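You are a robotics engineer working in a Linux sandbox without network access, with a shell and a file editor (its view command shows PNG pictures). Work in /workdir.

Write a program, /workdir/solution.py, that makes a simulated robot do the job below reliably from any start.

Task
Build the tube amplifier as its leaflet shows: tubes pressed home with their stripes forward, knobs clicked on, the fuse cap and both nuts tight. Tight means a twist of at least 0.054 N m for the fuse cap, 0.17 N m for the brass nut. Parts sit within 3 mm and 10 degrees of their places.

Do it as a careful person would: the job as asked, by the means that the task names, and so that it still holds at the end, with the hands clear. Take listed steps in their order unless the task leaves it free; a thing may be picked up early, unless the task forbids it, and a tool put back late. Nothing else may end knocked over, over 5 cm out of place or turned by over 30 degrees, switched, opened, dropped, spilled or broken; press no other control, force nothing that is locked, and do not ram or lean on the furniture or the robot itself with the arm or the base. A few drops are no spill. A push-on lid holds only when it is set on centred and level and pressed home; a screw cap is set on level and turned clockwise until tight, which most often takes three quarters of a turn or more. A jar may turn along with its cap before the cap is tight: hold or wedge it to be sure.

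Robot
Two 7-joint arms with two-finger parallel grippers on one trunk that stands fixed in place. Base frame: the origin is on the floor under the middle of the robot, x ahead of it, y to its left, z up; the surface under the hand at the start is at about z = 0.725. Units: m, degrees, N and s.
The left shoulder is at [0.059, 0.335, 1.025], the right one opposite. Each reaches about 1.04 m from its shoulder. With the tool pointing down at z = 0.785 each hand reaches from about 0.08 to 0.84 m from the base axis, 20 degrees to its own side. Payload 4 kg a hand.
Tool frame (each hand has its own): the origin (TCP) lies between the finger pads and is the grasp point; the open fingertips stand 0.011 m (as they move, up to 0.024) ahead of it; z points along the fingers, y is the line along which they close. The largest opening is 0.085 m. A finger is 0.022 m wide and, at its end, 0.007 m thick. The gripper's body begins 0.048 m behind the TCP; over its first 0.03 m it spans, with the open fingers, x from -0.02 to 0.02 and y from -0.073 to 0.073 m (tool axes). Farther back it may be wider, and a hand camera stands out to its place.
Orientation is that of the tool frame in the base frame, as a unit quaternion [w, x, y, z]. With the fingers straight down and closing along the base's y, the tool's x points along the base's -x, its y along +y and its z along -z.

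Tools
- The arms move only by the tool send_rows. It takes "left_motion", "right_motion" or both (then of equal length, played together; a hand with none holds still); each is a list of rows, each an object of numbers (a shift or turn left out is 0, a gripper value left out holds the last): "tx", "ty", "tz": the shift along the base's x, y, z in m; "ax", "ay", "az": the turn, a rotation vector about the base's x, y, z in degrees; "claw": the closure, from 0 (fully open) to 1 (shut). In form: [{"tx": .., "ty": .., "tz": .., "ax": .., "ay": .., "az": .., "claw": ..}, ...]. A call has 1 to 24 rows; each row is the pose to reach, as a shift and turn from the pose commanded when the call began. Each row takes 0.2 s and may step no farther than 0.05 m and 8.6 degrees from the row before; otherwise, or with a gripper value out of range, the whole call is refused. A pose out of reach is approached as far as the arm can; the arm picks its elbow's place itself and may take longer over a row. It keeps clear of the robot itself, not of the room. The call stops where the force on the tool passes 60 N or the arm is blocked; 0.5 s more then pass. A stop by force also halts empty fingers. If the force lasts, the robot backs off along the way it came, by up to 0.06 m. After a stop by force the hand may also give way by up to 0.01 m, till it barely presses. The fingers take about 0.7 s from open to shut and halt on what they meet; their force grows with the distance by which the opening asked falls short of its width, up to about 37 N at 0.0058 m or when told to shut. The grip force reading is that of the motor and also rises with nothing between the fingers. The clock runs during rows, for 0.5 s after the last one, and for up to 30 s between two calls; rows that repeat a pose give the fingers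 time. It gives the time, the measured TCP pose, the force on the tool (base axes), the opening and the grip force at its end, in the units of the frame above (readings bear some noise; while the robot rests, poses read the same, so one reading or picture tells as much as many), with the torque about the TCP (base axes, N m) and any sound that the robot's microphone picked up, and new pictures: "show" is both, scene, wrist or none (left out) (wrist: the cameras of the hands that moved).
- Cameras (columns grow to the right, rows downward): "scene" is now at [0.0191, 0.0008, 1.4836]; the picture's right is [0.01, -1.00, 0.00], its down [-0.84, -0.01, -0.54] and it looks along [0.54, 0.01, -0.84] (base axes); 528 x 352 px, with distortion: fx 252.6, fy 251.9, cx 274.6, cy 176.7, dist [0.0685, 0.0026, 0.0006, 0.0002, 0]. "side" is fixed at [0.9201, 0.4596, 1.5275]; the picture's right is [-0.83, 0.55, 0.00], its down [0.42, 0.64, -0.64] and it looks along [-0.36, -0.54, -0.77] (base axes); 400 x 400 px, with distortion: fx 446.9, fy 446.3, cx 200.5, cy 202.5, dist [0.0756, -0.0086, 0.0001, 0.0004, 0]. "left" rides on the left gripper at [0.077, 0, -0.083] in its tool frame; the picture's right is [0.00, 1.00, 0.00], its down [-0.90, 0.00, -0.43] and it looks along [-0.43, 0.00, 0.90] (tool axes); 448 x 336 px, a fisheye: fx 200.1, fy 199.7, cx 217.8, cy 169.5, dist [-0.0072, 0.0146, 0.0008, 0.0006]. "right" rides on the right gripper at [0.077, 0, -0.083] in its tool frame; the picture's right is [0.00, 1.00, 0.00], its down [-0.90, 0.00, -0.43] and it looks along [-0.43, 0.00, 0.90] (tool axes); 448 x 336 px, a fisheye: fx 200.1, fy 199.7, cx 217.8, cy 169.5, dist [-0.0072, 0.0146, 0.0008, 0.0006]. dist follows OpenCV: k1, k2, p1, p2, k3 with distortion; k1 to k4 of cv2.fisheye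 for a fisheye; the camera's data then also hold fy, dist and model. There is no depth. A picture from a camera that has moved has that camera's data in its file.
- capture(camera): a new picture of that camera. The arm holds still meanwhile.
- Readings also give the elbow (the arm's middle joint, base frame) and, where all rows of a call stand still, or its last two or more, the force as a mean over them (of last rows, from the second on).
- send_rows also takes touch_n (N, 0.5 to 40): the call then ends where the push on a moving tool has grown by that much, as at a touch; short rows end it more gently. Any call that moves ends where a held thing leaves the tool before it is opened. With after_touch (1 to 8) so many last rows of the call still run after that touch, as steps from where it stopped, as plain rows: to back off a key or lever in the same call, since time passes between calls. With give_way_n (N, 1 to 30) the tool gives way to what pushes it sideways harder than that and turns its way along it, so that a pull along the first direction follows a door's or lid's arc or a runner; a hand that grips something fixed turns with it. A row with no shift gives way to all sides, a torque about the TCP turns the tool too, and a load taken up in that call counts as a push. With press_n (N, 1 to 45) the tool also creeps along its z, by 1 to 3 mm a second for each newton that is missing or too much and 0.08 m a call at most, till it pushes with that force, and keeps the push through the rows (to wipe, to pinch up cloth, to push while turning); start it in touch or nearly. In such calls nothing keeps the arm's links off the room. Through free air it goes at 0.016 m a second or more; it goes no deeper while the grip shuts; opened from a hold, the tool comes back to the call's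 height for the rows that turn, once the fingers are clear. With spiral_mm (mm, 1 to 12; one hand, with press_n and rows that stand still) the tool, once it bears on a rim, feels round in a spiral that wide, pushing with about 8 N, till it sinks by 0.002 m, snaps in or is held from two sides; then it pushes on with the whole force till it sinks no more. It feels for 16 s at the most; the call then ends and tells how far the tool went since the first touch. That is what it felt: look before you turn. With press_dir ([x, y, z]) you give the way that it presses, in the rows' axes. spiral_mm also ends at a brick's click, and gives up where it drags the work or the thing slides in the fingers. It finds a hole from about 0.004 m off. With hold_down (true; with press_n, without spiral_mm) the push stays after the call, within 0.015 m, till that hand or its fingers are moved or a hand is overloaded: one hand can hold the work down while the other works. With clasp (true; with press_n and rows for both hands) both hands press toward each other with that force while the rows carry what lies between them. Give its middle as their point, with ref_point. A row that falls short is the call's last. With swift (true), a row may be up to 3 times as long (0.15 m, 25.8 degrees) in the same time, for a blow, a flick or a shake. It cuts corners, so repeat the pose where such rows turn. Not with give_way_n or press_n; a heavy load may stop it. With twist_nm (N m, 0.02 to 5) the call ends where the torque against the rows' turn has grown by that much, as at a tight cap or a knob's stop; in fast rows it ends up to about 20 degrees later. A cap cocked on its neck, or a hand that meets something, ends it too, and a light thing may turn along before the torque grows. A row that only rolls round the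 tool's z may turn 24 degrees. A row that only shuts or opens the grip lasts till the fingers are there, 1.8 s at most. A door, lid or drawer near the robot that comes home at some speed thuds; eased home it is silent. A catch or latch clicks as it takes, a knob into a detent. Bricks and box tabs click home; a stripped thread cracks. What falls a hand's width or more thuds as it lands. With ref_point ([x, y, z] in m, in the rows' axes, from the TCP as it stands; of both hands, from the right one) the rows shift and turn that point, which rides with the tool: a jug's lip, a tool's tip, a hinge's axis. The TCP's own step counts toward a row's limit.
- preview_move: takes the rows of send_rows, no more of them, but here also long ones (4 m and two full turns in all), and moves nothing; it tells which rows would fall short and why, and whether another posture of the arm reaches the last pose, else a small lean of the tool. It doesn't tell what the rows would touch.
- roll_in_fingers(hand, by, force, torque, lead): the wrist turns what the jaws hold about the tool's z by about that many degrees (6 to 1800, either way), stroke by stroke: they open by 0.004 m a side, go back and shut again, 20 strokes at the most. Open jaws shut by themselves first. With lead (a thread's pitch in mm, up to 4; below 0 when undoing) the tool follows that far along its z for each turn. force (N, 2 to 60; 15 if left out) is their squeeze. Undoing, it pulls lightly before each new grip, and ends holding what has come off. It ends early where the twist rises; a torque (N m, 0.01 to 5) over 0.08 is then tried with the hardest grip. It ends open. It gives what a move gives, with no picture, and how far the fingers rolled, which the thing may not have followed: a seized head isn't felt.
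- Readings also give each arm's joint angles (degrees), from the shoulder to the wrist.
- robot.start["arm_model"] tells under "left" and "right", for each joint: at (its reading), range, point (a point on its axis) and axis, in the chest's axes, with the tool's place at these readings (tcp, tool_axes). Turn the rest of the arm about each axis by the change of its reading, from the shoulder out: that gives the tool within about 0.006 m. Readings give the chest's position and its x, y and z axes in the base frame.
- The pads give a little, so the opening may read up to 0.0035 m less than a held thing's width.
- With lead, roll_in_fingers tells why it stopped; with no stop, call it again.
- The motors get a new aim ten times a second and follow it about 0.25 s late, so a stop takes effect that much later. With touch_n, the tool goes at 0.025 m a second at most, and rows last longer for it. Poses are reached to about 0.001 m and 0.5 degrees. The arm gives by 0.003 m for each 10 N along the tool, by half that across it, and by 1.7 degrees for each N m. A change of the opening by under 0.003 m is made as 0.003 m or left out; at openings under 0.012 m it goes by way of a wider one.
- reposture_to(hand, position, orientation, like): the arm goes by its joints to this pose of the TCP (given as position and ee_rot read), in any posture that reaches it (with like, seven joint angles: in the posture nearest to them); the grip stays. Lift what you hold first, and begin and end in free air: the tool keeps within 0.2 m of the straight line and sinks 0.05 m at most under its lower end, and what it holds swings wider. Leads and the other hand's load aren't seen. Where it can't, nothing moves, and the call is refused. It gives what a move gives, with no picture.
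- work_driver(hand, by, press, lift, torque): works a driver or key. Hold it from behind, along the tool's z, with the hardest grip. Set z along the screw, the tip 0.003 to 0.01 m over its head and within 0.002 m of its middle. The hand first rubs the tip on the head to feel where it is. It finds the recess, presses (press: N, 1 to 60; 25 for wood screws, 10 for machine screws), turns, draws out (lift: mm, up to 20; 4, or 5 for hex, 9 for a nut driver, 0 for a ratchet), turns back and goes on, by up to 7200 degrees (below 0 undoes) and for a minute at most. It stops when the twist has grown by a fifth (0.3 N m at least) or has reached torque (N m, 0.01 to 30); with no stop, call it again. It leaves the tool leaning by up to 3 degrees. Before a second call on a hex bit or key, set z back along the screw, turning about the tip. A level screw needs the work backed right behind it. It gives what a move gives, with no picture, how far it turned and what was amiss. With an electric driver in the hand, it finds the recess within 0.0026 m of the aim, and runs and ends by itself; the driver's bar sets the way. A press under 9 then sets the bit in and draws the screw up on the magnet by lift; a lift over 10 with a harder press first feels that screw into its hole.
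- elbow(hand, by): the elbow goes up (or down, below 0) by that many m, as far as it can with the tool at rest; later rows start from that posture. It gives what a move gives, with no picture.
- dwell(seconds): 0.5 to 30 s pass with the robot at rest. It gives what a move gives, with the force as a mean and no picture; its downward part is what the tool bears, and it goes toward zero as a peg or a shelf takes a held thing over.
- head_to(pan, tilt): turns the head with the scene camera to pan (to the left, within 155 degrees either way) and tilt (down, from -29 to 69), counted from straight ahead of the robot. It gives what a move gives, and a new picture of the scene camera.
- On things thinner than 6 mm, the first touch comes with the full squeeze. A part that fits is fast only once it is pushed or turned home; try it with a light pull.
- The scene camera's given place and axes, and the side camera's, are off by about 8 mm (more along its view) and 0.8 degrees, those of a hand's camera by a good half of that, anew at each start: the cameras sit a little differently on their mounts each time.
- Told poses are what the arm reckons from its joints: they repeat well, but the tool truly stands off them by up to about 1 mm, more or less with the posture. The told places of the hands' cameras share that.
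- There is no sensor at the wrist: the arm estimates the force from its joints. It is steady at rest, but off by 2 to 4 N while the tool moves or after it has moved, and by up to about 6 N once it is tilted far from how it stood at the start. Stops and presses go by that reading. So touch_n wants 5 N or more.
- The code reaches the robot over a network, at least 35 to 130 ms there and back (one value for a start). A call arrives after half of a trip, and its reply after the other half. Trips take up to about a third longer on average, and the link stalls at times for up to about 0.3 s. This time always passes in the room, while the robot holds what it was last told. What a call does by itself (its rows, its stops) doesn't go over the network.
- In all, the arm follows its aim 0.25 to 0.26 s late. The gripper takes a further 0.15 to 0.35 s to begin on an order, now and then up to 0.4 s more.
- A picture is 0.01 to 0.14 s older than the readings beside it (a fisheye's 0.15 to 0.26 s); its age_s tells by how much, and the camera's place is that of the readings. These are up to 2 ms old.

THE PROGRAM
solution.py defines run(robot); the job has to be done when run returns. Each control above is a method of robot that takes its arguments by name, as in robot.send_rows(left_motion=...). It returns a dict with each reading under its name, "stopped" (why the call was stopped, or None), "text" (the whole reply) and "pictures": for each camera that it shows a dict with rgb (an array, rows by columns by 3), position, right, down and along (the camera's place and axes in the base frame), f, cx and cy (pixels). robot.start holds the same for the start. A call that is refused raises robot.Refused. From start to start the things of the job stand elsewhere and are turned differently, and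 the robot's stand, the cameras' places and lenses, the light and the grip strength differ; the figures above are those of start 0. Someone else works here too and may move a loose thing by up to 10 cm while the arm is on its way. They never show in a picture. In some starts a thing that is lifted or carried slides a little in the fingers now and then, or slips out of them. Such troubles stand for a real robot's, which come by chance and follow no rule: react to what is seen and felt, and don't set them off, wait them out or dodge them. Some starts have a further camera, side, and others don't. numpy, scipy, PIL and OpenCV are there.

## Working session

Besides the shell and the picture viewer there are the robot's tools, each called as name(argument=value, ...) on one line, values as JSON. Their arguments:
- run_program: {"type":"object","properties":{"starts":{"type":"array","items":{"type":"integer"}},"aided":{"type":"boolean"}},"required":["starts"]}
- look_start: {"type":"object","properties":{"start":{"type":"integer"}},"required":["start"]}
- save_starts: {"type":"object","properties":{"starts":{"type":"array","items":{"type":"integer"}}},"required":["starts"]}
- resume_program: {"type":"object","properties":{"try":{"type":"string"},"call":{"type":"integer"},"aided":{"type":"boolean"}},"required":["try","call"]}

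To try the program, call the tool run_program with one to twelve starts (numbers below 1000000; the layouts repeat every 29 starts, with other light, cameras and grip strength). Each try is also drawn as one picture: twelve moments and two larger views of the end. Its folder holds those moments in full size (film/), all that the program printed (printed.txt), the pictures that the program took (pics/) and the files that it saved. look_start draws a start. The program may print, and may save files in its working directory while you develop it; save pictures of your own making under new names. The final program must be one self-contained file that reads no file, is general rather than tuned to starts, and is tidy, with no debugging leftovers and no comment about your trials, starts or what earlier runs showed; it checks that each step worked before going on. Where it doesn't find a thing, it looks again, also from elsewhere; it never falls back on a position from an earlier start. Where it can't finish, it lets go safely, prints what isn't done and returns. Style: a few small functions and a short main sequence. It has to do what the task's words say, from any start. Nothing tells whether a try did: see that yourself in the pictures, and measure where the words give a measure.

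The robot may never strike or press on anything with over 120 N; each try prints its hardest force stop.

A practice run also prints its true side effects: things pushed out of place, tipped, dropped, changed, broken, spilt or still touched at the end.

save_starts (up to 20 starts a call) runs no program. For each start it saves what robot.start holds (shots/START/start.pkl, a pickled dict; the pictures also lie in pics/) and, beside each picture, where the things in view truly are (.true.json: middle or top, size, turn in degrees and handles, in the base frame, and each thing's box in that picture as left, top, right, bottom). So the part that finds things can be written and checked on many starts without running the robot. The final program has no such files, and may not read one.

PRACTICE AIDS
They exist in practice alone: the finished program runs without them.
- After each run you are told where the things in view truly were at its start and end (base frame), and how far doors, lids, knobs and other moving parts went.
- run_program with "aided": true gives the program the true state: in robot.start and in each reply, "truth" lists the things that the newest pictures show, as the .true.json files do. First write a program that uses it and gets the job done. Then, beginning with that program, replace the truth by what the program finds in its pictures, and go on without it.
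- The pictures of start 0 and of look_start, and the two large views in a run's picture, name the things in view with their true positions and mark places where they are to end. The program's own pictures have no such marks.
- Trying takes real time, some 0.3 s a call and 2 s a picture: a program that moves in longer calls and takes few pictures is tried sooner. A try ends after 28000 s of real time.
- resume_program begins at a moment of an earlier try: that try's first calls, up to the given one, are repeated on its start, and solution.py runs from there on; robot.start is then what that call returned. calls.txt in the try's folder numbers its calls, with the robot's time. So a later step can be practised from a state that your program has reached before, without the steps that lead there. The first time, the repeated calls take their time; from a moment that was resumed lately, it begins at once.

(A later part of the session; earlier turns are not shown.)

```bash
cd /workdir && cat src/d_chassis.py src/e_space.py
```

```text
# The chassis's frame: origin on its top plate amid the sockets, x to the right, y to the back.
TABLE_Z, MAT_Z, DECK_Z = 0.725, 0.735, 0.7708
DECK_X, DECK_FRONT, DECK_BACK = 0.1292, -0.0695, 0.0795
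SOCKETS = [np.array([x, 0, 0.014]) for x in (-0.064, -0.022, 0.022, 0.064)]
SHAFTS = [np.array([x, -0.047, 0]) for x in (-0.060, 0, 0.060)]
STUDS = [np.array([x, 0, 0.051]) for x in (-0.117, 0.117)]
FUSE_HOLDER = np.array([0.075, 0.055, 0.022])
TRANSFORMER = np.array([-0.030, 0.055, 0.034])

PIN_HOLES = np.array([0.0088 * heading(a) for a in np.arange(22.5, 360, 45)])
DIAL_TICKS = np.array([0.0155 * heading(a) for a in np.arange(-45, 226, 27)])
SPOTS = ([(p, PIN_HOLES, 0.04) for p in SOCKETS] + [(p, DIAL_TICKS, 0.012) for p in SHAFTS]
         + [(np.array([p[0], -0.0218, 0]), np.zeros((1, 3)), 0.06) for p in SOCKETS])
EDGES = ([(np.array([s * DECK_X, y, -0.0006]), s * X) for s in (-1, 1) for y in np.r_[-0.06:-0.01:4j, 0.015:0.07:4j]]
         + [(np.array([x, DECK_FRONT, -0.001]), -Y) for x in (-0.12, -0.1, -0.08, -0.04, -0.02, 0.02, 0.04, 0.08, 0.1, 0.12)]
         + [(np.array([x, DECK_BACK, -0.0008]), Y) for x in np.r_[-0.12:-0.09:3j, 0.02:0.12:7j]])


def plane_grid(at, axes, half_x, half_y, cell):
    """Points of a plane; rows run along its y, columns along its x."""
    xs, ys = (np.arange(-round(h / cell), round(h / cell) + 1) * cell for h in (half_x, half_y))
    return at + xs[None, :, None] * axes[:, 0] + ys[:, None, None] * axes[:, 1]


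def match_pattern(image, grid, pattern, half, yaws):
    """The best place and yaw of pattern(x, y) in a picture of a level grid, and its score."""
    cell = grid[0, 1, 0] - grid[0, 0, 0]
    best = (-np.inf,)
    for yaw in yaws:
        local = plane_grid(np.zeros(3), turn(UP, -yaw), half, half, cell)
        template = pattern(local[..., 0], local[..., 1]).astype(np.float32)
        score = cv2.filter2D(image, -1, template / np.abs(template).sum(), borderType=cv2.BORDER_CONSTANT)
        if score.max() > best[0]:
            best = (score.max(), grid[np.unravel_index(score.argmax(), score.shape)], yaw)
    return best


def deck_pattern(x, y):
    """Light where the top plate is, dark just round it and at the transformer and the fuse holder."""
    outside = np.maximum(np.abs(x) - DECK_X, np.maximum(DECK_FRONT - y, y - DECK_BACK))
    dark = (((outside > 0) & (outside < 0.012)) | (np.hypot(x - FUSE_HOLDER[0], y - FUSE_HOLDER[1]) < 0.009)
            | ((np.abs(x - TRANSFORMER[0]) < 0.034) & (np.abs(y - TRANSFORMER[1]) < 0.02)))
    light = (outside < 0) & ~dark & ((outside > -0.02) | (y > 0.025))
    return light / light.sum() - dark / dark.sum()


def search_chassis(view, near, reach, yaws, cell):
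    grid = plane_grid(np.r_[near[:2], DECK_Z], np.eye(3), reach + 0.17, reach + 0.17, cell)
    blue = view.sample(grid)[..., 2]
    _, at, yaw = match_pattern(np.minimum(blue / np.percentile(blue, 93), 1), grid, deck_pattern, 0.17, yaws)
    return at, turn(UP, yaw)


def find_spot(view, at, axes, dots, least, reach):
    """The pixel where a group of dark dots best fits, near a point of the chassis."""
    cell, margin = 0.0003, np.abs(dots).max() + 0.004
    grid = plane_grid(at, axes, margin + reach, margin + reach, cell)
    patch = np.log(view.sample(grid)[..., 1] + 8)
    darkness = np.clip(cv2.GaussianBlur(patch, (0, 0), 7) - cv2.GaussianBlur(patch, (0, 0), 2), -3 * least, 5 * least)
    middle, n = len(grid) // 2, int(reach / cell)
    shifts = np.round(dots[:, :2] / cell).astype(int) + middle
    score = np.mean([darkness[v - n:v + n + 1, u - n:u + n + 1] for u, v in shifts], 0)
    v, u = np.unravel_index(score.argmax(), score.shape)
    if score.max() > least and 0 < min(u, v) and max(u, v) < 2 * n:
        weight = np.maximum(score - 0.8 * score.max(), 0) * (np.hypot(*np.ogrid[-v:2 * n + 1 - v, -u:2 * n + 1 - u]) < 4)
        v, u = (np.array(ndimage.center_of_mass(weight)) - n) * cell
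        return view.project(at + axes @ [u, v, 0])


def find_edge(view, at, outward, along, reach):
    """The pixel where the light top plate ends, and the edge's normal in the picture."""
    grid = plane_grid(at, np.c_[outward, along], reach + 0.002, 0.004, 0.0002)
    profile = ((view.sample(grid)[..., 2] / 255) ** 2.2).mean(0)
    drop = -ndimage.gaussian_filter1d(profile, 3, order=1)
    i = drop.argmax()
    if 9 < i < len(drop) - 10 and profile[i + 10] < 0.7 * profile[i - 10] and profile[i - 10] > 0.03:
        point = grid[len(grid) // 2, i]
        tangent = unit(view.project(point + 0.002 * along) - view.project(point))
        return view.project(point), np.array([-tangent[1], tangent[0]])


def chassis_marks(view, pose, reach, in_sight):
    """Rows (point of the chassis, its pixel, the direction in which that pixel is known), and how many could be had."""
    at, axes = pose
    spots, edges = ([mark for mark in marks if in_sight(view, at + axes @ mark[0])] for marks in (SPOTS, EDGES))
    rows = []
    for point, dots, least in spots:
        pixel = find_spot(view, at + axes @ point, axes, dots, least, reach)
        if pixel is not None:
            rows += [np.r_[point, pixel, direction] for direction in np.eye(2) * (1.5 if len(dots) > 1 else 1)]
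    for point, outward in edges:
        found = find_edge(view, at + axes @ point, axes @ outward, axes @ cross(UP, outward), reach)
        rows += [np.r_[point, found[0], 0.6 * found[1]]] if found else []
    return np.reshape(rows, (-1, 7)), 2 * len(spots) + len(edges)


def fit_chassis(views, marks, pose, spread, mounts=()):
    """The pose that fits the marks best, and how many of them agree. spread tells how far it may turn and shift.
    The cameras' mounts that are given are fitted in place, and each view may be a little off on its own."""
    scale = np.r_[spread, np.tile([0.01] * 3 + [0.004] * 3, len(mounts)), np.tile([0.0012] * 3 + [0.0004] * 3, len(views))]
    x = np.r_[np.zeros(6), np.ravel(mounts), np.zeros(6 * len(views))]

    def misses(view, rows, change):
        points = pose[0] + change[3:6] + rows[:, :3] @ (rotmat(change[:3]) @ pose[1]).T
        return np.sum((view.project(points, view.mount + change[6:]) - rows[:, 3:5]) * rows[:, 5:], 1)

    for tolerance in (5, 3, 2, 1, 0.5, 0.4, 0.4):
        normal, agreeing = np.diag((0.3 / scale) ** 2), 0
        slope = normal @ x
        for number, (view, rows) in enumerate(zip(views, marks), 1 + len(mounts)):
            blocks = [0, number] + [i + 1 for i, mount in enumerate(mounts) if mount is view.mount]
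            index = (6 * np.array(blocks)[:, None] + np.arange(6)).ravel()
            miss = misses(view, rows, x[index[:12]])
            J = np.array([misses(view, rows, x[index[:12]] + step) - miss for step in 1e-6 * np.eye(12)]) / 1e-6
            J = np.r_[J, J[6:]][:len(index)]
            weighted = J / (1 + (miss / tolerance) ** 2)
            normal[np.ix_(index, index)] += weighted @ J.T
            slope[index] += weighted @ miss
            agreeing += np.sum(np.abs(miss) < 1)
        x -= np.linalg.solve(normal, slope)
        for mount, fitted in zip(mounts, x[6:].reshape(-1, 6)):
            mount[:] = fitted
    return (pose[0] + x[3:6], rotmat(x[:3]) @ pose[1]), agreeing


def deck_colour(views, pose):
    points = pose[0] + np.array([[[x, y, 0] for x in (-0.1, -0.09, 0.09, 0.1) for y in (-0.05, -0.03, 0.03)]]) @ pose[1].T
    return np.median(np.concatenate([view.sample(points)[view.shows(points)] for view in views]), 0)


class Solid:
    """A box, or a cylinder about its z, by its middle, axes and half sizes. A loose one may be nudged at need."""

    def __init__(self, at, axes, half, cylinder=False, loose=False):
        self.at, self.axes, self.half = np.asarray(at, float), axes, np.asarray(half, float)
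        self.cylinder, self.loose = cylinder, loose

    def moved(self, pose):
        return Solid(pose[0] + pose[1] @ self.at, pose[1] @ self.axes, self.half, self.cylinder, self.loose)

    def distance(self, points):
        local = (points - self.at) @ self.axes
        if self.cylinder:
            beyond = np.stack([np.hypot(local[..., 0], local[..., 1]), np.abs(local[..., 2])], -1) - self.half[1:]
        else:
            beyond = np.abs(local) - self.half
        return np.linalg.norm(np.maximum(beyond, 0), axis=-1) + np.minimum(beyond.max(-1), 0)


def box(low, high):
    return Solid(np.add(low, high) / 2, np.eye(3), np.subtract(high, low) / 2)


def post(foot, radius, height):
    return Solid(np.asarray(foot) + UP * height / 2, np.eye(3), [radius, radius, abs(height) / 2], True)


def hand_balls(opening):
    """Balls (x, y, z, radius in the tool's frame) that fill the gripper, its camera and the wrist."""
    y, tip = opening / 2, tip_ahead(opening)
    half = [(x, y + 0.0035, tip - back, 0.0042) for x in (-0.0078, 0, 0.0078) for back in (0.0035, 0.011, 0.019, 0.027)]
    half += [(x, y + out, tip - back, 0.009) for x in (-0.007, 0.007)
             for out, back in ((0.007, 0.038), (0.012, 0.048), (0.023, 0.049))]
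    half += [(x, out, z, 0.012) for x in (-0.009, 0.009)
             for out, z in ((0.008, -0.060), (y / 2 + 0.018, tip - 0.062), (y / 2 + 0.040, tip - 0.066))]
    half += [(0, y / 4 + 0.047, -0.085, 0.017), (-0.05, 0.009, -0.074, 0.014), (-0.048, 0.008, -0.094, 0.015),
             (0.082, 0.013, -0.099, 0.02), (0.08, 0.032, -0.101, 0.018), (0.058, 0.02, -0.118, 0.024)]
    middle = [(0, 0, -0.094, 0.037), (0, 0, -0.12, 0.042), (0, 0, -0.16, 0.047), (0, 0, -0.21, 0.05),
              (0, 0, -0.26, 0.06), (0, 0, -HAND, 0.08)]
    return np.vstack([half, np.multiply(half, [1, -1, 1, 1]), middle])


def placed(balls, at, axes):
    return np.c_[at + balls[:, :3] @ axes.T, balls[:, 3]]


def hand_solids(arm):
    return [solid.moved((arm.at, arm.axes)) for solid in (
        box([-0.012, -arm.opening / 2 - 0.008, -0.02], [0.012, arm.opening / 2 + 0.008, 0.024]),
        box([-0.021, -0.073, -0.1], [0.021, 0.073, -0.015]), box([-0.064, -0.025, -0.11], [0, 0.025, -0.06]),
        box([0, -0.05, -0.14], [0.102, 0.05, -0.079]), post([0, 0, -0.06], 0.05, -0.33))]


def carried_balls(arm):
    """Balls that fill the hand and what it holds."""
    balls = hand_balls(arm.opening)
    if arm.hold:
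        size = arm.hold.kind.size
        radius, long = np.median(size) / 2, size.argmax()
        along = np.linspace(-1, 1, 9) * (size[long] / 2 - radius / 2)
        balls = np.r_[balls, np.c_[arm.hold.at + along[:, None] * arm.hold.axes[:, long], np.full(9, radius)]]
    return balls


def clearances(balls, poses, solids):
    """For each pose of the tool (rows) and each solid (columns), the least gap between the balls and the solid."""
    points = np.array([at + balls[:, :3] @ axes.T for at, axes in poses])
    low, high = points.min((0, 1)), points.max((0, 1))
    gaps = np.full((len(poses), len(solids)), 0.05)
    for i, solid in enumerate(solids):
        if np.linalg.norm(solid.at - np.clip(solid.at, low, high)) < np.linalg.norm(solid.half) + 0.1:
            gaps[:, i] = np.minimum(0.05, (solid.distance(points) - balls[:, 3]).min(1))
    return gaps


def chassis_solids():
    return ([box([-0.137, DECK_FRONT - 0.002, -0.035], [0.137, DECK_BACK, 0]),
             box(TRANSFORMER - [0.034, 0.018, TRANSFORMER[2]], TRANSFORMER + [0.034, 0.018, 0]),
             post(FUSE_HOLDER, 0.007, -FUSE_HOLDER[2])]
            + [post(p, 0.018, -p[2]) for p in SOCKETS] + [post(p, 0.003, -p[2]) for p in STUDS]
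            + [post(p, 0.003, 0.015) for p in SHAFTS])


# The mat's frame: origin under its middle on the floor, x away from the robot, y to the left.
GROUND = [box([-1, -1, 0.5], [1, 1, TABLE_Z]), box([-0.14, -0.27, TABLE_Z], [0.14, 0.27, MAT_Z])]
PLATE_RESTS = [box([0.06, y - 0.004, MAT_Z], [0.13, y + 0.004, 0.747]) for y in (-0.09, 0.09)]
RACK = box([-0.003, 0.154, MAT_Z], [0.129, 0.266, 0.751])
RACK_TOP = [box([low, 0.156, MAT_Z], [high, 0.264, 0.751]) for low, high in ((-0.002, 0.009), (0.031, 0.094), (0.116, 0.128))]
FUSE_STAND = post([0.105, -0.24, MAT_Z], 0.009, 0.012)
ROOM = [box([-1, -0.8, 0.5], [1, -0.58, 2]), box([0.24, -0.6, 1.15], [0.5, 0.6, 1.4]),
        Solid([0.262, 0, 0.85], turn(Y, 27), [0.02, 0.215, 0.155])]
OFF_LIMITS = [box([0.177, -0.235, 0.5], [0.6, 0.235, 1]), box([-1, -1, 0.5], [-0.395, 1, 1]), box([-1, -1, 0.5], [1, -0.56, 1])]
CLUTTER = [box([-0.17, side * 0.45 - 0.17, 0.5], [0.45, side * 0.45 + 0.17, 0.785]) for side in (-1, 1)]
UNSEEN = box([-2, -2, 0], [2, 2, 0.83])


def raised(arm, pose, height):
    """The pose lifted to a height, and drawn towards the shoulder as far as the arm needs."""
    at, axes = pose
    at = np.r_[at[:2], max(at[2], height)]
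    while at[2] > pose[0][2] and arm.joints_for(at, axes)[1] > 0.722:
        at = at + 0.005 * unit((arm.shoulder - at) * [1, 1, 0])
    return at, axes


def route(arm, goal):
    """Poses along the lowest way to a goal that clears everything known: up, across and down."""
    def way(height, step):
        first, last = raised(arm, arm.aim, height), raised(arm, goal, height)
        return straight(arm.aim, first, step) + arm.swing(first, last, step) + straight(last, goal, step)

    balls, solids = carried_balls(arm), [UNSEEN] + arm.cell.in_the_way() + hand_solids(arm.other)
    rise = np.r_[0.6, [0.2] * (len(solids) - 1)]
    ends = clearances(balls, [arm.aim, goal], solids) - 0.002
    best = (-np.inf, None)
    for height in (0, 0.80, 0.83, 0.86, 0.89, 0.92, 0.95, 0.99, 1.03, 1.08):
        poses = way(height, 0.012)
        away = np.linalg.norm(np.array([at for at, _ in poses])[:, None] - [arm.aim[0], goal[0]], axis=2)
        spare = (clearances(balls, poses, solids) - np.minimum((ends + rise * away[..., None]).min(1), 0.02)).min()
        if spare > best[0] + 0.001:
            best = (spare, height)
        if spare >= 0:
            break
    return way(best[1], 0.045)


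def parking(arm):
    return np.array([0.42, 0.36 * arm.side, 0.94]), down(-30 * arm.side)


def untangle(arm):
    """Go to the parking place by the joints."""
    arm.line(*raised(arm, arm.aim, 0.97))
    at, axes = parking(arm)
    arm.cell.reply = arm.robot.reposture_to(hand=arm.name, position=at.tolist(), like=arm.joints_for(at, axes)[0].tolist(),
                                            orientation=np.roll(Rotation.from_matrix(axes).as_quat(), 1).tolist())
    arm.aim = arm.at, arm.axes


def travel(arm, at, axes, alone=True):
    """Go to a pose; alone, the other arm first gets out of the way."""
    if alone:
        park(arm.other)
    for _ in range(3):
        if arm.tangled():
            untangle(arm)
        stopped = arm.glide(route(arm, (at, axes)))
        if rows_between((arm.at, arm.axes), (at, axes), 0.002, 1) > 1:
            arm.rest()
        if rows_between((arm.at, arm.axes), (at, axes), 0.003, 1.5) < 1:
            return
        if stopped:
            break
    raise Trouble(f'the {arm.name} hand did not get to {at.round(3)}')


def park(arm):
    if np.linalg.norm(arm.at - parking(arm)[0]) > 0.01:
        travel(arm, *parking(arm), alone=False)


def screened(point, eye, screens):
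    """How far the screens come into the sight of a point from the eye: 0 not at all, 1 and more where they hide it."""
    way = point + np.arange(0.012, 0.13, 0.008)[:, None] * unit(eye - point)
    return max([np.clip(1 - solid.distance(way).min() / 0.012, 0, 2) for solid in screens], default=0)


def viewpoint(arm, target, distance, azimuth=None, slant=10.0, unlike=(), screens=()):
    """A clear, easy pose whose camera shows the target past the screens, from about this azimuth and slant,
    and not as the views unlike."""
    balls, solids, now = carried_balls(arm), arm.cell.in_the_way(), angle_about(UP, X, arm.aim[1][:, 0])
    wish = -UP if azimuth is None else -turn(cross(UP, heading(azimuth)), slant) @ UP
    choices = []
    for turned, lean, farther in product(range(0, 360, 15), (-28, -15, 0, 12, 25, 38, 50), (0, 0.03, 0.07, 0.13)):
        axes = down(turned, 25.5 - lean)
        along = axes @ CAMERA_ALONG
        cost = ((angle_between(along, wish) - slant * (azimuth is None)) / 12) ** 2 + (wrap(turned - now) / 150) ** 2
        cost += farther / 0.02 + sum(max(0, 32 - angle_between(along, target - view.told_at)) / 4 for view in unlike)
        choices.append((cost, target - axes @ CAMERA_AT - along * (distance + farther), axes))
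    best = (np.inf, None)
    for cost, at, axes in sorted(choices, key=lambda choice: choice[0]):
        if cost < best[0]:
            cost += 2 * arm.strain(at, axes) + 9 * screened(target, at + axes @ CAMERA_AT, screens)
            if cost < best[0] and clearances(balls, [(at, axes)], solids).min() > 0.015:
                best = (cost, (at, axes))
    return best[1]
```

```bash
cd /workdir && cat src/f_parts.py src/g_cell.py
```

```text
# Colours as log red/green, log blue/green and log green against the top plate's colour: mean, then spread.
TONES = {
    'mat': [(-0.47, -0.10, -0.8, 0.06, 0.05, 0.4), (-0.17, -0.17, -0.7, 0.12, 0.05, 0.35)],
    'wood': [(0.11, -0.18, -0.25, 0.03, 0.045, 0.25), (0.17, -0.28, -0.5, 0.035, 0.05, 0.3), (0.2, -0.38, -1.1, 0.04, 0.08, 0.3)],
    'plain': [(0.0, 0.0, 0.0, 0.035, 0.04, 0.22)],
    'cloth': [(0.56, -0.42, -0.9, 0.05, 0.06, 0.2), (0.62, -0.54, -1.4, 0.06, 0.09, 0.35), (0.35, -0.33, -0.7, 0.1, 0.07, 0.25)],
    'black': [(-0.04, 0.11, -1.1, 0.04, 0.04, 0.35), (0.02, 0.02, -1.5, 0.05, 0.05, 0.35), (0.05, -0.14, -2.1, 0.15, 0.11, 0.4)],
    'steel': [(-0.035, 0.11, -0.2, 0.035, 0.05, 0.4), (0.0, 0.04, -0.7, 0.035, 0.05, 0.35)],
    'brass': [(0.22, -0.98, -0.55, 0.05, 0.13, 0.35), (0.25, -1.3, -1.5, 0.17, 0.22, 0.45), (0.06, -0.65, 0.05, 0.08, 0.17, 0.16)],
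    'orange': [(0.52, -0.51, -0.55, 0.05, 0.07, 0.22), (0.58, -0.66, -1.1, 0.06, 0.12, 0.3)],
    'red': [(0.77, 0.01, -1.2, 0.09, 0.05, 0.2), (0.55, 0.04, -0.9, 0.11, 0.05, 0.2), (0.86, -0.15, -1.8, 0.13, 0.12, 0.35)],
    'brown': [(0.4, -0.16, -1.35, 0.06, 0.07, 0.22), (0.24, 0.0, -0.9, 0.07, 0.05, 0.26), (0.48, -0.3, -1.85, 0.07, 0.09, 0.3)],
}
# For each material, the tones that speak for it and those that speak against it.
MATERIALS = {
    'black': ('black', 'mat wood plain cloth red brown'), 'steel': ('steel', 'mat wood plain cloth black'),
    'brass': ('brass', 'mat wood cloth'), 'orange': ('orange', 'wood brass brown red black'),
    'red': ('red', 'wood cloth brown black'), 'brown': ('brown', 'wood cloth red black mat'),
    'white': ('steel plain', 'mat wood cloth black'), 'grey': ('black steel', 'mat wood cloth red'),
    'mat': ('mat', 'wood plain cloth black'), 'floor': ('mat wood plain', 'cloth black brass red brown'),
}


def evidence(view, white, hidden):
    """For each material a map from -1 (something else) to 1, one above the other; 0 where the picture is hidden."""
    smooth = cv2.GaussianBlur(view.rgb, (0, 0), 0.7) + 4
    red, green, blue = np.log(smooth / (white + 4).astype(np.float32)).transpose(2, 0, 1)
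    features, grain = (red - green, blue - green, green), (1.5 / smooth[..., 1]) ** 2
    density = dict.fromkeys(TONES, 0)
    for name, tones in TONES.items():
        for tone in tones:
            variances = [spread ** 2 + grain for spread in tone[3:]]
            distance = sum((f - mean) ** 2 / v for f, mean, v in zip(features, tone, variances))
            density[name] += (1 + distance / 12) ** -7.5 / np.sqrt(np.prod(variances, 0))
    odds = [[sum(density[name] for name in names.split()) for names in sides] for sides in MATERIALS.values()]
    return np.vstack([cv2.GaussianBlur((pro - con - 3) / (pro + con + 3) * ~hidden, (0, 0), 1.0) for pro, con in odds])


def hidden_by(view, balls):
    """Which pixels lie outside the lens's circle or behind the balls (x, y, z, radius)."""
    outside = np.hypot(*(np.indices(view.rgb.shape[:2]) - view.centre[::-1, None, None])) > 212
    hidden, (at, axes) = np.uint8(outside & view.fisheye), view.pose()
    for ball, pixel in zip(balls, view.project(balls[:, :3])):
        distance = np.linalg.norm(ball[:3] - at)
        if (ball[:3] - at) @ axes[:, 2] > max(0.3 * distance, ball[3]):
            cv2.circle(hidden, np.round(pixel).astype(int), int(view.focal[0] * np.arcsin(ball[3] / distance) + 2), 1, -1)
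    return hidden > 0


def edge_map(view, hidden):
    """The edges of a picture, as vectors of length up to 1 whose angle is twice that of the edge's normal."""
    logs = np.log(cv2.GaussianBlur(view.rgb, (0, 0), 0.7) + 14)
    slope = cv2.Scharr(logs, -1, 1, 0) / 32 + 1j * cv2.Scharr(logs, -1, 0, 1) / 32
    doubled = (slope ** 2).mean(2) + 2 * ((slope - slope.mean(2, keepdims=True)) ** 2).mean(2)
    strength = np.sqrt(np.abs(doubled)).astype(np.float32)
    doubled *= ~hidden / (strength + 1e-6) / (cv2.dilate(strength, np.ones((5, 5))) + 0.03)
    return doubled.astype(np.complex64)


def studied(view, white, balls):
    """The view, with its maps of materials, of edges and of what the balls leave clear."""
    hidden = hidden_by(view, balls)
    view.evidence, view.edges, view.clear = evidence(view, white, hidden), edge_map(view, hidden), np.float32(~hidden)
    return view


def turned_surface(profile, step):
    """Rows (point, normal times area) of a profile of pairs (radius, height) that is turned about z."""
    rows = []
    for (r0, z0), (r1, z1) in zip(profile, profile[1:]):
        count = max(round(np.hypot(r1 - r0, z1 - z0) / step), 1)
        for share in (np.arange(count) + 0.5) / count:
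            radius, z = r0 + share * (r1 - r0), z0 + share * (z1 - z0)
            around = max(round(2 * np.pi * radius / step), 4)
            area = 2 * np.pi * radius / around / count
            rows += [np.r_[radius * out + z * UP, (out * (z1 - z0) - UP * (r1 - r0)) * area]
                     for out in map(heading, (np.arange(around) + share) * 360 / around)]
    return np.array(rows)


def turned_lines(profile, creases=True):
    """Rows (point, direction times length, the normals on both sides, whether it shows off the outline too)."""
    rows, spans = [], list(zip(profile, profile[1:]))
    for angle in range(0, 360, 15):
        out, normals = heading(angle), []
        for (r0, z0), (r1, z1) in spans:
            normals.append(out * (z1 - z0) - UP * (r1 - r0))
            sides = [heading(angle + half) * (z1 - z0) - UP * (r1 - r0) for half in (-7.5, 7.5)]
            count, run = int(np.ceil(abs(z1 - z0) / 5)), out * (r1 - r0) + UP * (z1 - z0)
            rows += [np.r_[out * r0 + UP * z0 + run * (i + 0.5) / count, run / count, *sides, 0] for i in range(count)]
        rows += [np.r_[out * r + UP * z, cross(UP, out) * r * np.radians(15), before, after, creases]
                 for (r, z), before, after in zip(profile[1:], normals, normals[1:])]
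    return np.array(rows)


def drum(radius, low, high):
    return [(0, low), (radius, low), (radius, high), (0, high)]


def body(material, radius, low, high, step, weight=1.0):
    """Patches (surface, material, weight) that ask for a material in a cylinder, and for none of it just outside."""
    smaller = radius * (radius + high - low) / (radius + 4) / (radius + high - low + 12)
    return [(turned_surface(drum(radius, low, high), step), material, 1.7 * weight),
            (turned_surface(drum(radius + 4, low - 4, high + 4), 1.3 * step), material, -1.45 * smaller * weight)]


def circle(radius, z):
    """The line of a circle on an end face."""
    return turned_lines([(radius + 1, z), (radius, z), (radius - 1, z)][::1 if z > 0 else -1])


def box_model(size, step):
    """The surface and the lines of a box."""
    surface, lines = [], []
    for axis in range(3):
        u, v, w = np.roll(np.diag(size), -axis, 0)
        along, across = ((np.arange(n) + 0.5) / n - 0.5 for n in np.ceil(np.linalg.norm([u, v], axis=1) / step))
        surface += [np.r_[a * u + b * v + side * w / 2, side * cross(u, v) / len(along) / len(across)]
                    for a in along for b in across for side in (-1, 1)]
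        lines += [np.r_[a * u + i * v / 2 + j * w / 2, u / len(along), i * v, j * w, 1]
                  for a in along for i in (-1, 1) for j in (-1, 1)]
    return np.array(surface), np.array(lines)


class Kind:
    """A kind of part, given in mm. Its frame lies in its middle, with z up as it is built in.
    signs (material, radius, height on its axis) are the blobs by which it is first noticed."""

    def __init__(self, name, size, signs, patches, lines, hull=None):
        self.name, self.size, self.signs, self.round = name, np.array(size) / 1000, signs, size[0] == size[1]
        self.width, self.height = self.size[1:]
        self.surface = np.vstack([surface for surface, _, _ in patches]).astype(np.float32)
        self.material = np.concatenate([[list(MATERIALS).index(m)] * len(s) for s, m, _ in patches])
        self.weight = np.concatenate([[w] * len(s) for s, _, w in patches]).astype(np.float32)
        self.lines = np.vstack(lines).astype(np.float32)
        rings = hull or [(size[0] / 2, -size[2] / 2), (size[0] / 2, size[2] / 2)]
        self.hull = (np.array([r * heading(a) + z * UP for r, z in rings for a in range(0, 360, 24)]) / 1000 if self.round
                     else np.array([[x, y, z] for x in np.linspace(-1, 1, 11) for y in (-1, 1) for z in (-1, 1)]) * self.size / 2)


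def cover_kind():
    surface, lines = box_model([74, 42, 40], 7)
    return Kind('cover', (74, 42, 40), [('red', 22, 0)], [(surface, 'red', 1.3), (box_model([84, 52, 50], 9)[0], 'red', -0.5)], [lines])


def tube_kind(name, width, height, base, glass):
    foot, top = -height / 2, height / 2
    glass = [(r, foot + z) for r, z in glass]
    patches = [(turned_surface(drum(15.5, foot + 12.4, foot + 31.4)[:3], 6), base, 1.7),
               (turned_surface(drum(19.5, foot + 9, foot + 31.4)[:3], 7), base, -0.85),
               (turned_surface(drum(6, foot + 40, top - 19)[1:3], 5), 'black', 1.7),
               (turned_surface(drum(11, foot + 42, top - 21)[1:3], 7), 'black', -0.55),
               (turned_surface(glass[-4:], 5), 'grey', 1.2), (turned_surface(drum(7, foot + 2, foot + 12)[:3], 6), 'grey', 0.4)]
    lines = [turned_lines(drum(15.5, foot + 12.4, foot + 31.4)), turned_lines(glass, False),
             turned_lines([(6.3, foot + 41), (6.3, top - 19)]), turned_lines([(0, foot), (3.5, foot + 1), (3.5, foot + 4)], False)]
    return Kind(name, (width, width, height), [(base, 14, foot + 22)], patches, lines,
                [(4, foot), (15.5, foot + 12.4), (15.5, foot + 31.4)] + glass[1:-1])


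def plate_kind():
    surface, lines = box_model([258, 56, 5], 7)
    holes = [(side * x, radius) for side in (-1, 1) for x, radius in ((22, 17.5), (64, 21.3), (117, 3.4))]
    through = np.any([np.hypot(surface[:, 0] - x, surface[:, 1]) < radius for x, radius in holes], 0)
    patches = [(surface[~through], 'steel', 1.5), (surface[through], 'steel', -0.5), (box_model([268, 66, 5], 12)[0], 'steel', -0.4)]
    return Kind('guard plate', (258, 56, 5), [('steel', 22, 0)], patches,
                [lines] + [circle(radius, z) + np.eye(13)[0] * x for x, radius in holes for z in (-2.5, 2.5)])


COVER = cover_kind()
FUSE = Kind('fuse', (6, 6, 32), [('white', 6, 0)],
            body('white', 3, -16, 16, 2.5) + [(turned_surface(drum(11, -22, 22), 6), 'white', -0.25)], [turned_lines(drum(3, -16, 16))])
FUSE_END = Kind('fuse', (6, 6, 32), [], body('white', 3, 10, 16, 2), [turned_lines(drum(3, 10, 16)), turned_lines([(2.9, -2), (2.9, 10)])])
STAND = Kind('stand', (18, 18, 32), [], body('mat', 9, -16, -4, 4, -1), [turned_lines(drum(9, -16, -4)), FUSE_END.lines])
CAP = Kind('fuse cap', (20, 20, 20), [('orange', 6, 10), ('black', 10, 0)], body('black', 9.8, -10, 10, 4)
           + [(turned_surface([(6.5, 10), (0, 10)], 3), material, weight) for material, weight in (('black', -1.7), ('orange', 1.3))],
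           [turned_lines(drum(9.8, -10, 10)), circle(6.2, 10)])
SMALL_TUBE = tube_kind('small tube', 32, 77, 'brown', [(14.3, 33), (14.3, 66), (11.5, 73), (5, 77), (0, 77.5)])
LARGE_TUBE = tube_kind('large tube', 38, 98, 'black', [(14, 33), (18.3, 50), (19, 64), (13.3, 83), (12.8, 88), (11.5, 93), (6, 98), (0, 98.5)])
SPACER = Kind('spacer', (15, 15, 34), [('white', 7, 0)], body('white', 7.5, -17, 17, 3.5),
              [turned_lines(drum(7.5, -17, 17)), circle(3, 17), circle(3, -17)])
PLATE = plate_kind()
NUT = Kind('nut', (22, 22, 12), [('brass', 10, 0)], body('brass', 11, -6, 6, 4),
           [turned_lines(drum(11, -6, 6)), circle(2.8, 6), circle(2.8, -6)])
KNOB = Kind('knob', (24, 24, 17), [('black', 11, 0)], body('black', 11.8, -8.5, 8.5, 4), [turned_lines(drum(11.8, -8.5, 8.5))])
TUBES, SYMMETRIC = (SMALL_TUBE, LARGE_TUBE), (FUSE, SPACER, PLATE, NUT)


class Part:
    """A part and its pose. merit tells how well pictures bore it out: about 1 as a rule, and about 0.5 or less for a mistake."""

    def __init__(self, kind, at, axes, merit=0.0):
        self.kind, self.at, self.axes, self.merit, self.examined = kind, at, axes, merit, False

    @property
    def tilt(self):
        return angle_between(self.axes[:, 2], UP)

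    def moved(self, pose):
        return Part(self.kind, pose[0] + pose[1] @ self.at, pose[1] @ self.axes, self.merit)

    def solid(self):
        return Solid(self.at, self.axes, self.kind.size / 2, self.kind.round, loose=True)


def colour_match(kind, places, frames, views):
    """For each pose, how much area (mm², mean of the views) has the part's colours, and what share of its area that is."""
    places, frames, normals = places.astype(np.float32), frames.astype(np.float32), kind.surface[:, 3:]
    points = places[:, None] + kind.surface[:, :3] / 1000 @ frames.transpose(0, 2, 1)
    area = whole = 0
    for view in views:
        towards = unit(view.pose()[0] - places).astype(np.float32)
        facing = np.einsum('nij,ni->nj', frames, towards) @ normals.T
        weights = np.maximum(facing, 0) * kind.weight
        if kind is SPACER:
            skyward = 2 * facing * (frames[:, 2] @ normals.T) / (normals ** 2).sum(1) - towards[:, 2:]
            weights *= np.clip(0.5 + skyward, 0, 1)
        uv, rows = view.project(points), len(view.rgb)
        row = np.clip(uv[..., 1], 0, rows - 1) + (rows * kind.material).astype(np.float32)
        area = area + (weights * cv2.remap(view.evidence, uv[..., 0], row, cv2.INTER_LINEAR)).sum(1)
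        whole = whole + np.abs(weights).sum(1)
    return area / len(views), area / (whole + 1e-9)


def edge_match(kind, places, frames, views):
    """For each pose, what length (mm, mean of the views) of the part's lines shows as edges, and what share that is."""
    lines, length, whole = kind.lines, 0, 0
    for view in views:
        eye = np.einsum('nij,ni->nj', frames, view.pose()[0] - places).astype(np.float32) * 1000
        first, second = (eye @ n.T > (n * lines[:, :3]).sum(1) for n in (lines[:, 6:9], lines[:, 9:12]))
        pose, line = np.nonzero((first != second) | (first & (lines[:, 12] > 0)))
        ends = np.stack([lines[line, :3], lines[line, :3] + lines[line, 3:6] / 10], 1) / 1000
        uv = view.project((places[pose, None] + ends @ frames[pose].transpose(0, 2, 1)).astype(np.float32))
        run = (uv[:, 1] - uv[:, 0]) @ [1, 1j] * (10 / view.focal[0] * np.linalg.norm(eye, axis=1))[pose]
        seen = ndimage.map_coordinates(view.edges, uv[:, 0, ::-1].T, order=1)
        length = length + np.bincount(pose, -(seen * np.conj(run) ** 2).real / (np.abs(run) + 1e-6), len(places))
        whole = whole + np.bincount(pose, np.abs(run), len(places))
    return length / len(views), length / (whole + 1e-9)


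def afloat(kind, places, frames, floors):
    """For each pose, the gap between the part and what it would rest on; below 0 where it is sunk in."""
    points = places[:, None] + kind.hull @ frames.transpose(0, 2, 1)
    return np.min([floor.distance(points).min(1) for floor in floors], 0)
< truncated lines 246-372 >
...out 0 for a closed face."""
    face = plane_grid(cover.at - cover.axes[:, 2] * COVER.height / 2, cover.axes, 0.022, 0.014, 0.001)
    contrasts = [0]
    for view in views:
        way = unit(face[14, 22] - view.pose()[0]) @ cover.axes
        if way[2] > 0.25 and view.sample(face, view.clear).mean() > 0.9:
            red = np.log(view.sample(face)[..., 0] + 8)
            contrasts.append(np.sign(way[1]) * (np.median(red[-8:]) - np.median(red[:8])))
    return max(contrasts)


class Cell:
    """The robot, and what is known of the work in front of it."""

    def __init__(self, robot, seats):
        self.robot, self.reply, self.snaps, self.random = robot, robot.start, 0, np.random.default_rng(0)
        self.arms = Arm(self, 'left'), Arm(self, 'right')
        self.mat = self.chassis = self.unsure = None
        self.seats, self.fitted, self.parts, self.views, self.failed_grips = list(seats), [], [], [], []

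    @property
    def wall(self):
        return self.mat[0][1] - 0.58 if self.mat else -0.5

    def ground(self):
        return [solid.moved(self.mat) for solid in GROUND]

    def amplifier(self):
        return [solid.moved(self.chassis) for solid in chassis_solids() + self.fitted]

    def floors(self):
        """What a loose part may rest on."""
        return self.ground() + [solid.moved(self.mat) for solid in PLATE_RESTS + RACK_TOP] + self.amplifier()[:1]

    def obstacles(self, but=None):
        fixtures = [solid.moved(self.mat) for solid in ROOM + PLATE_RESTS + [RACK, FUSE_STAND]]
        return fixtures + self.amplifier() + [part.solid() for part in self.parts if part is not but]

    def in_the_way(self):
        if not self.chassis:
            return GROUND[:1]
        return self.ground() + self.obstacles() + [solid.moved(self.mat) for solid in CLUTTER]

    def screens(self, point):
        """What may hide a point from a camera."""
        solids = self.amplifier() + [part.solid() for part in self.parts if part.kind.height > 0.03 and part.merit > 0.75]
        return [solid for solid in solids if 0.002 < solid.distance(point) < 0.1]

    def off_limits(self):
        """Where no loose part can be."""
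        return self.amplifier()[1:] + [solid.moved(self.mat) for solid in OFF_LIMITS]

    def in_sight(self, view, point):
        """Whether a point lies in the picture with nothing known in front of it."""
        way = point + np.arange(0.008, 0.11, 0.005)[:, None] * unit(view.pose()[0] - point)
        balls = np.vstack([placed(carried_balls(arm), arm.at, arm.axes) for arm in self.arms if arm.hold] or [np.zeros((0, 4))])
        return (view.shows(point) and all(solid.distance(way).min() > 0.002 for solid in self.amplifier()[1:])
                and np.all(np.linalg.norm(way[:, None] - balls[:, :3], axis=2) > balls[:, 3]))

    def wanted(self, kind):
        return sum(seat.kind is kind for seat in self.seats)


def picture(arm):
    hands = np.vstack([placed(hand_balls(each.opening), each.at, each.axes) for each in arm.cell.arms])
    return studied(arm.capture(), arm.white, hands)


def go_look(arm, target, distance, **wishes):
    """Bring the camera to where it shows the target, if there is such a place."""
    pose = viewpoint(arm, target, distance, **wishes)
    try:
        if pose:
            travel(arm, *pose)
    except Trouble:
        arm.line(*raised(arm, arm.aim, arm.aim[0][2] + 0.05))
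        return False
    return bool(pose)


def nearer_arm(cell, point):
    return cell.arms[int(point[1] < 0)]


def outward(arm, point):
    return angle_about(UP, X, (point - arm.shoulder) * [1, 1, 0])


def find_mat(views, near, reach, yaws, cell):
    def pattern(x, y):
        outside = np.maximum(np.abs(x) - 0.14, np.abs(y) - 0.27)
        return -np.tanh(outside / cell) * (np.abs(outside) < 6 * cell)

    grid = plane_grid(np.r_[near[:2], MAT_Z], np.eye(3), reach + 0.31, reach + 0.31, cell)
    _, at, yaw = match_pattern(mosaic(views, grid, 'mat'), grid, pattern, 0.31, yaws)
    return at * [1, 1, 0], turn(UP, yaw)


def overview(cell, pan=0):
    """Find the chassis and the mat roughly, with the head's camera."""
    for arm in cell.arms:
        park(arm)
    cell.reply = cell.robot.head_to(pan=pan, tilt=50)
    view, middle = View(cell.reply['pictures']['scene'], np.zeros(6)), np.array([0.58, 0, 0])
    chassis = search_chassis(view, middle, 0.24, range(0, 360, 4), 0.004)
    studied(view, deck_colour([view], chassis), np.zeros((0, 4)))
    cell.chassis, cell.mat = chassis, cell.mat or find_mat([view], middle, 0.22, range(-20, 21, 2), 0.005)


def view_chassis(cell, arms):
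    """Views of the chassis from several sides."""
    views = []
    for arm in arms:
        for turned, slant, aside in ((-115, 28, 0.04), (-60, 12, -0.05), (180, 22, 0), (60, 12, 0.05), (115, 28, -0.04)):
            azimuth = outward(arm, cell.chassis[0]) + turned * arm.side
            if go_look(arm, cell.chassis[0] + aside * heading(azimuth + 90), 0.21, azimuth=azimuth, slant=slant):
                views.append((arm.capture(), arm, placed(hand_balls(arm.opening), arm.at, arm.axes)))
    return views


def place_chassis(cell, views, mounts=()):
    """Fit the chassis to near views; tell whether they bear it out."""
    yaw = angle_about(UP, X, cell.chassis[1][:, 0])
    poses = [search_chassis(view, cell.chassis[0], 0.035, yaw + np.arange(-8, 9, 2), 0.002) for view in views]
    for reach in (0.005, 0.0025, 0.0025):
        marks, counts = zip(*[chassis_marks(view, pose, reach, cell.in_sight) for view, pose in zip(views, poses)])
        cell.chassis, agreeing = fit_chassis(views, marks, cell.chassis, [0.05, 0.05, 0.1, 0.03, 0.03, 0.01], mounts)
        poses = [cell.chassis] * len(views)
    return agreeing > 0.45 * sum(counts)


def touch_deck(arm):
    """The height of the chassis's origin, felt with closed fingertips."""
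    spot = arm.cell.chassis[1] @ [0.03, 0.045, 0]
    at = arm.cell.chassis[0] + spot + UP * tip_ahead(0)
    axes = min((down(azimuth) for azimuth in range(0, 360, 30)), key=lambda axes: arm.strain(at, axes))
    arm.set_opening(0)
    travel(arm, at + UP * 0.015, axes)
    if not arm.touch(at - UP * 0.008, 0.002):
        raise Trouble('the chassis is not where it seemed to be')
    height = arm.at[2] - tip_ahead(0) - spot[2]
    arm.line(at + UP * 0.04)
    return height


def calibrate(cell, attempt):
    """Find the chassis exactly, and with it how the hands' cameras sit and see colours."""
    for arm in cell.arms:
        arm.mount[:] = 0
    overview(cell, pan=(0, 15, -15)[attempt])
    cell.parts = stored_parts(cell)
    shots, mounts = view_chassis(cell, cell.arms), [arm.mount for arm in cell.arms]
    views = [view for view, _, _ in shots]
    if not place_chassis(cell, views, mounts):
        raise Trouble('the chassis was not found')
    marks = [chassis_marks(view, cell.chassis, 0.0025, cell.in_sight)[0] for view in views]
    felt = np.r_[cell.chassis[0][:2], touch_deck(cell.arms[1])], cell.chassis[1]
    cell.chassis, _ = fit_chassis(views, marks, felt, [0.02, 0.02, 0.02, 0.01, 0.01, 0.0003], mounts)
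    for arm in cell.arms:
        arm.white = deck_colour([view for view, taker, _ in shots if taker is arm], cell.chassis)
    cell.views = [studied(view, arm.white, balls) for view, arm, balls in shots]


def track_chassis(cell, view):
    """Follow small shifts of the chassis; tell whether it is still about where it was."""
    pose = cell.chassis
    for reach in (0.005, 0.0025):
        marks, count = chassis_marks(view, pose, reach, cell.in_sight)
        pose, agreeing = fit_chassis([view], [marks], pose, [0.001, 0.001, 0.015, 0.002, 0.002, 0.0002])
    if agreeing >= max(0.45 * count, 8):
        cell.chassis = pose
    return agreeing >= 0.3 * count


def spot_parts(cell, views, kinds, near, reach, most):
    """Note the parts of these kinds that the views show within reach (x, y) of a point, trying so many blobs of each."""
    found, deck, fixed = list(cell.parts), cell.amplifier()[0], cell.off_limits()
    grids = [plane_grid(np.r_[near[:2], height], np.eye(3), *reach, 0.003) for height in (0.739, 0.749, 0.759, 0.769, 0.781)]
    for kind in kinds:
        known = fixed + [part.solid() for part in found if part.merit > 0.75 and part.kind.size.max() > 0.07]
        for sign in kind.signs:
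            places, tried = [blob for grid in grids[:-1] for blob in blobs(views, sign, grid, known + [deck])], []
            places += [blob for blob in blobs(views, sign, grids[-1], known) if cell.fitted and deck.distance(blob[1]) < 0.011]
            for _, point in sorted(places, key=lambda blob: -blob[0]):
                seen = any(part.kind is kind and part.merit > 0.75 and part.solid().distance(point) < 0.008 for part in found)
                if len(tried) < most and not seen and all(apart(point, other) > 0.014 for other in tried):
                    tried.append(point)
                    found.append(fit_part(kind, best_views(views, point, 3, cell.screens(point)), point, 0.01, cell.floors(), sign[2]))
    cell.parts = []
    for part in sorted(found, key=lambda part: -part.merit - 0.35 * (part.kind.size.max() > 0.07)):
        rivals = [other.solid() for other in cell.parts if other.kind is part.kind or other.merit > 0.75]
        if part.merit > 0.45 and all(solid.distance(part.at) > 0.003 for solid in fixed + rivals):
            cell.parts.append(part)


def survey(cell, wander=0.0):
    """Look over the table; with wander, from other places than before."""
    views = []
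    for arm in cell.arms[::-1]:
        arm.set_opening(MAX_OPENING)
        for x, y, turned in ((-0.24, 0.12, 100), (-0.1, 0.29, 110), (0.1, 0.3, 150), (0.15, 0.16, 200), (0, 0.22, 260)):
            target = cell.mat[0] + [x, y * arm.side, MAT_Z] + wander * cell.random.uniform(-0.06, 0.06, 3) * [1, 1, 0]
            azimuth = outward(arm, target) + turned * arm.side + wander * cell.random.uniform(-90, 90)
            views += [picture(arm)] if go_look(arm, target, 0.26, azimuth=azimuth, slant=15) else []
    return views


def stored_parts(cell):
    """The parts for which the mat has a rest, as if they stood there."""
    parts = [Part(kind, np.array([x, y, 0.7386 + kind.height / 2]), np.eye(3))
             for kind, x in ((SMALL_TUBE, 0.02), (LARGE_TUBE, 0.105)) for y in (0.18, 0.243)]
    parts += [Part(FUSE, FUSE_STAND.at + UP * 0.01, np.eye(3), 0.8), Part(PLATE, np.array([0.095, 0, 0.7495]), turn(UP, 90), 0.8)]
    return [part.moved(cell.mat) for part in parts]


def note_parts(cell):
    cell.parts = [part if part.merit else settle(part.kind, part.at[None], part.axes[None], best_views(cell.views, part.at, 4, []), cell.floors())
                  for part in stored_parts(cell)]
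    spot_parts(cell, cell.views, [COVER, SMALL_TUBE, LARGE_TUBE, NUT, KNOB, CAP, SPACER], cell.mat[0], (0.33, 0.45), 7)


def take_stock(cell):
    """Find the mat exactly, and the parts on and round it."""
    cell.views += survey(cell)
    cell.mat = find_mat(cell.views, cell.mat[0], 0.035, angle_about(UP, X, cell.mat[1][:, 0]) + np.arange(-3, 3.1, 0.5), 0.0015)
    note_parts(cell)


def alike(cell, kind):
    """The kinds still to be fitted that could be taken for this one."""
    group = next((group for group in ((KNOB, CAP), TUBES) if kind in group), [kind])
    return [other for other in group if other is kind or cell.wanted(other)]


def refit(cell, guess, views):
    """The part that near views show best at the place of a guess."""
    if guess.kind is FUSE and apart(guess.at, FUSE_STAND.moved(cell.mat).at) < 0.008:
        at = evolve(scorer(STAND, views, cell.ground(), 1.2), guess.at[None], np.eye(3)[None], 0.003, 0, 7, 1)[0][0]
        return Part(FUSE, at, np.eye(3), rated(FUSE_END, at, np.eye(3), views).merit)
    sign = guess.kind.signs[0][2] * (guess.kind in TUBES)
    near = guess.at + guess.axes[:, 2] * sign / 1000
    part = max((fit_part(kind, views, near, 0.012, cell.floors(), sign, guess) for kind in alike(cell, guess.kind)), key=lambda p: p.merit)
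    if part.kind is COVER:
        ways = [Part(COVER, part.at, part.axes @ turn(X, angle), part.merit) for angle in (0, 90, 180, 270)]
        part = max(ways, key=lambda way: mouth_shows(way, views) + 0.4 * (way.tilt < 45))
    if part.kind is KNOB and pointer_shows(part, -1, views) > pointer_shows(part, 1, views):
        part.axes = part.axes @ turn(X, 180)
    if part.kind in SYMMETRIC and part.tilt > 90:
        part.axes = part.axes @ turn(X, 180)
    if part.kind in TUBES:
        part.axes = frame(part.axes[:, 2], -Y)
    return part


def examine(cell, guess):
    """Look closely at a guess from three sides, two of them those that tell which way up it lies."""
    arm, distance = nearer_arm(cell, guess.at), min(0.15 + 0.5 * guess.kind.size.max(), 0.22)
    screens = cell.screens(guess.at)
    arm.set_opening(MAX_OPENING)
    views = [picture(arm)] if go_look(arm, guess.at, distance, slant=8, screens=screens) else []
    telling = guess.axes[:, 2 if guess.kind.round else 1 + (45 < guess.tilt < 135)]
    azimuth = angle_about(UP, X, telling) + 90 * (guess.kind in TUBES) if abs(telling[2]) < 0.8 else outward(arm, guess.at) + 100
    for turned in sorted((0, 180), key=lambda turned: -heading(azimuth + turned) @ arm.axes[:, 0]):
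        if go_look(arm, guess.at, distance, azimuth=azimuth + turned, slant=36, unlike=views, screens=screens):
            views.append(picture(arm))
    cell.parts.remove(guess)
    part = refit(cell, guess, views) if views else None
    if part and part.merit > 0.58 and all(solid.distance(part.at) > 0 for solid in cell.off_limits()[-len(OFF_LIMITS):]):
        part.examined = True
        cell.parts = [other for other in cell.parts if part.solid().distance(other.at) > 0] + [part]
    elif views:
        spot_parts(cell, views, alike(cell, guess.kind), guess.at, (0.13, 0.13), 4)
    return part, views


def locate(cell, kind):
    """A loose part of this kind, closely seen, and the views of it."""
    def promise(part):
        on_deck = cell.amplifier()[0].distance(part.at) < part.kind.height / 2 + 0.003 and part.at[2] > DECK_Z
        home = RACK.moved(cell.mat).at if kind in TUBES else cell.mat[0]
        failures = sum(apart(part.at, place) < 0.015 for place in cell.failed_grips)
        return part.merit + on_deck - 0.5 * apart(part.at, home) - 0.2 * failures - 0.45 * (part.kind is not kind)

    for search in range(4):
        for _ in range(5):
            guesses = [part for part in cell.parts if part.kind is kind or part.kind in alike(cell, kind) and not part.examined]
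            if guesses and promise(guess := max(guesses, key=promise)) > 0.3 - 0.3 * search:
                part, views = examine(cell, guess)
                if part in cell.parts and part.kind is kind:
                    return part, views
        if search < 3:
            spot_parts(cell, survey(cell, 1.0), alike(cell, kind), cell.mat[0], (0.4, 0.52), 14)
    raise Trouble(f'no {kind.name} was found')
```

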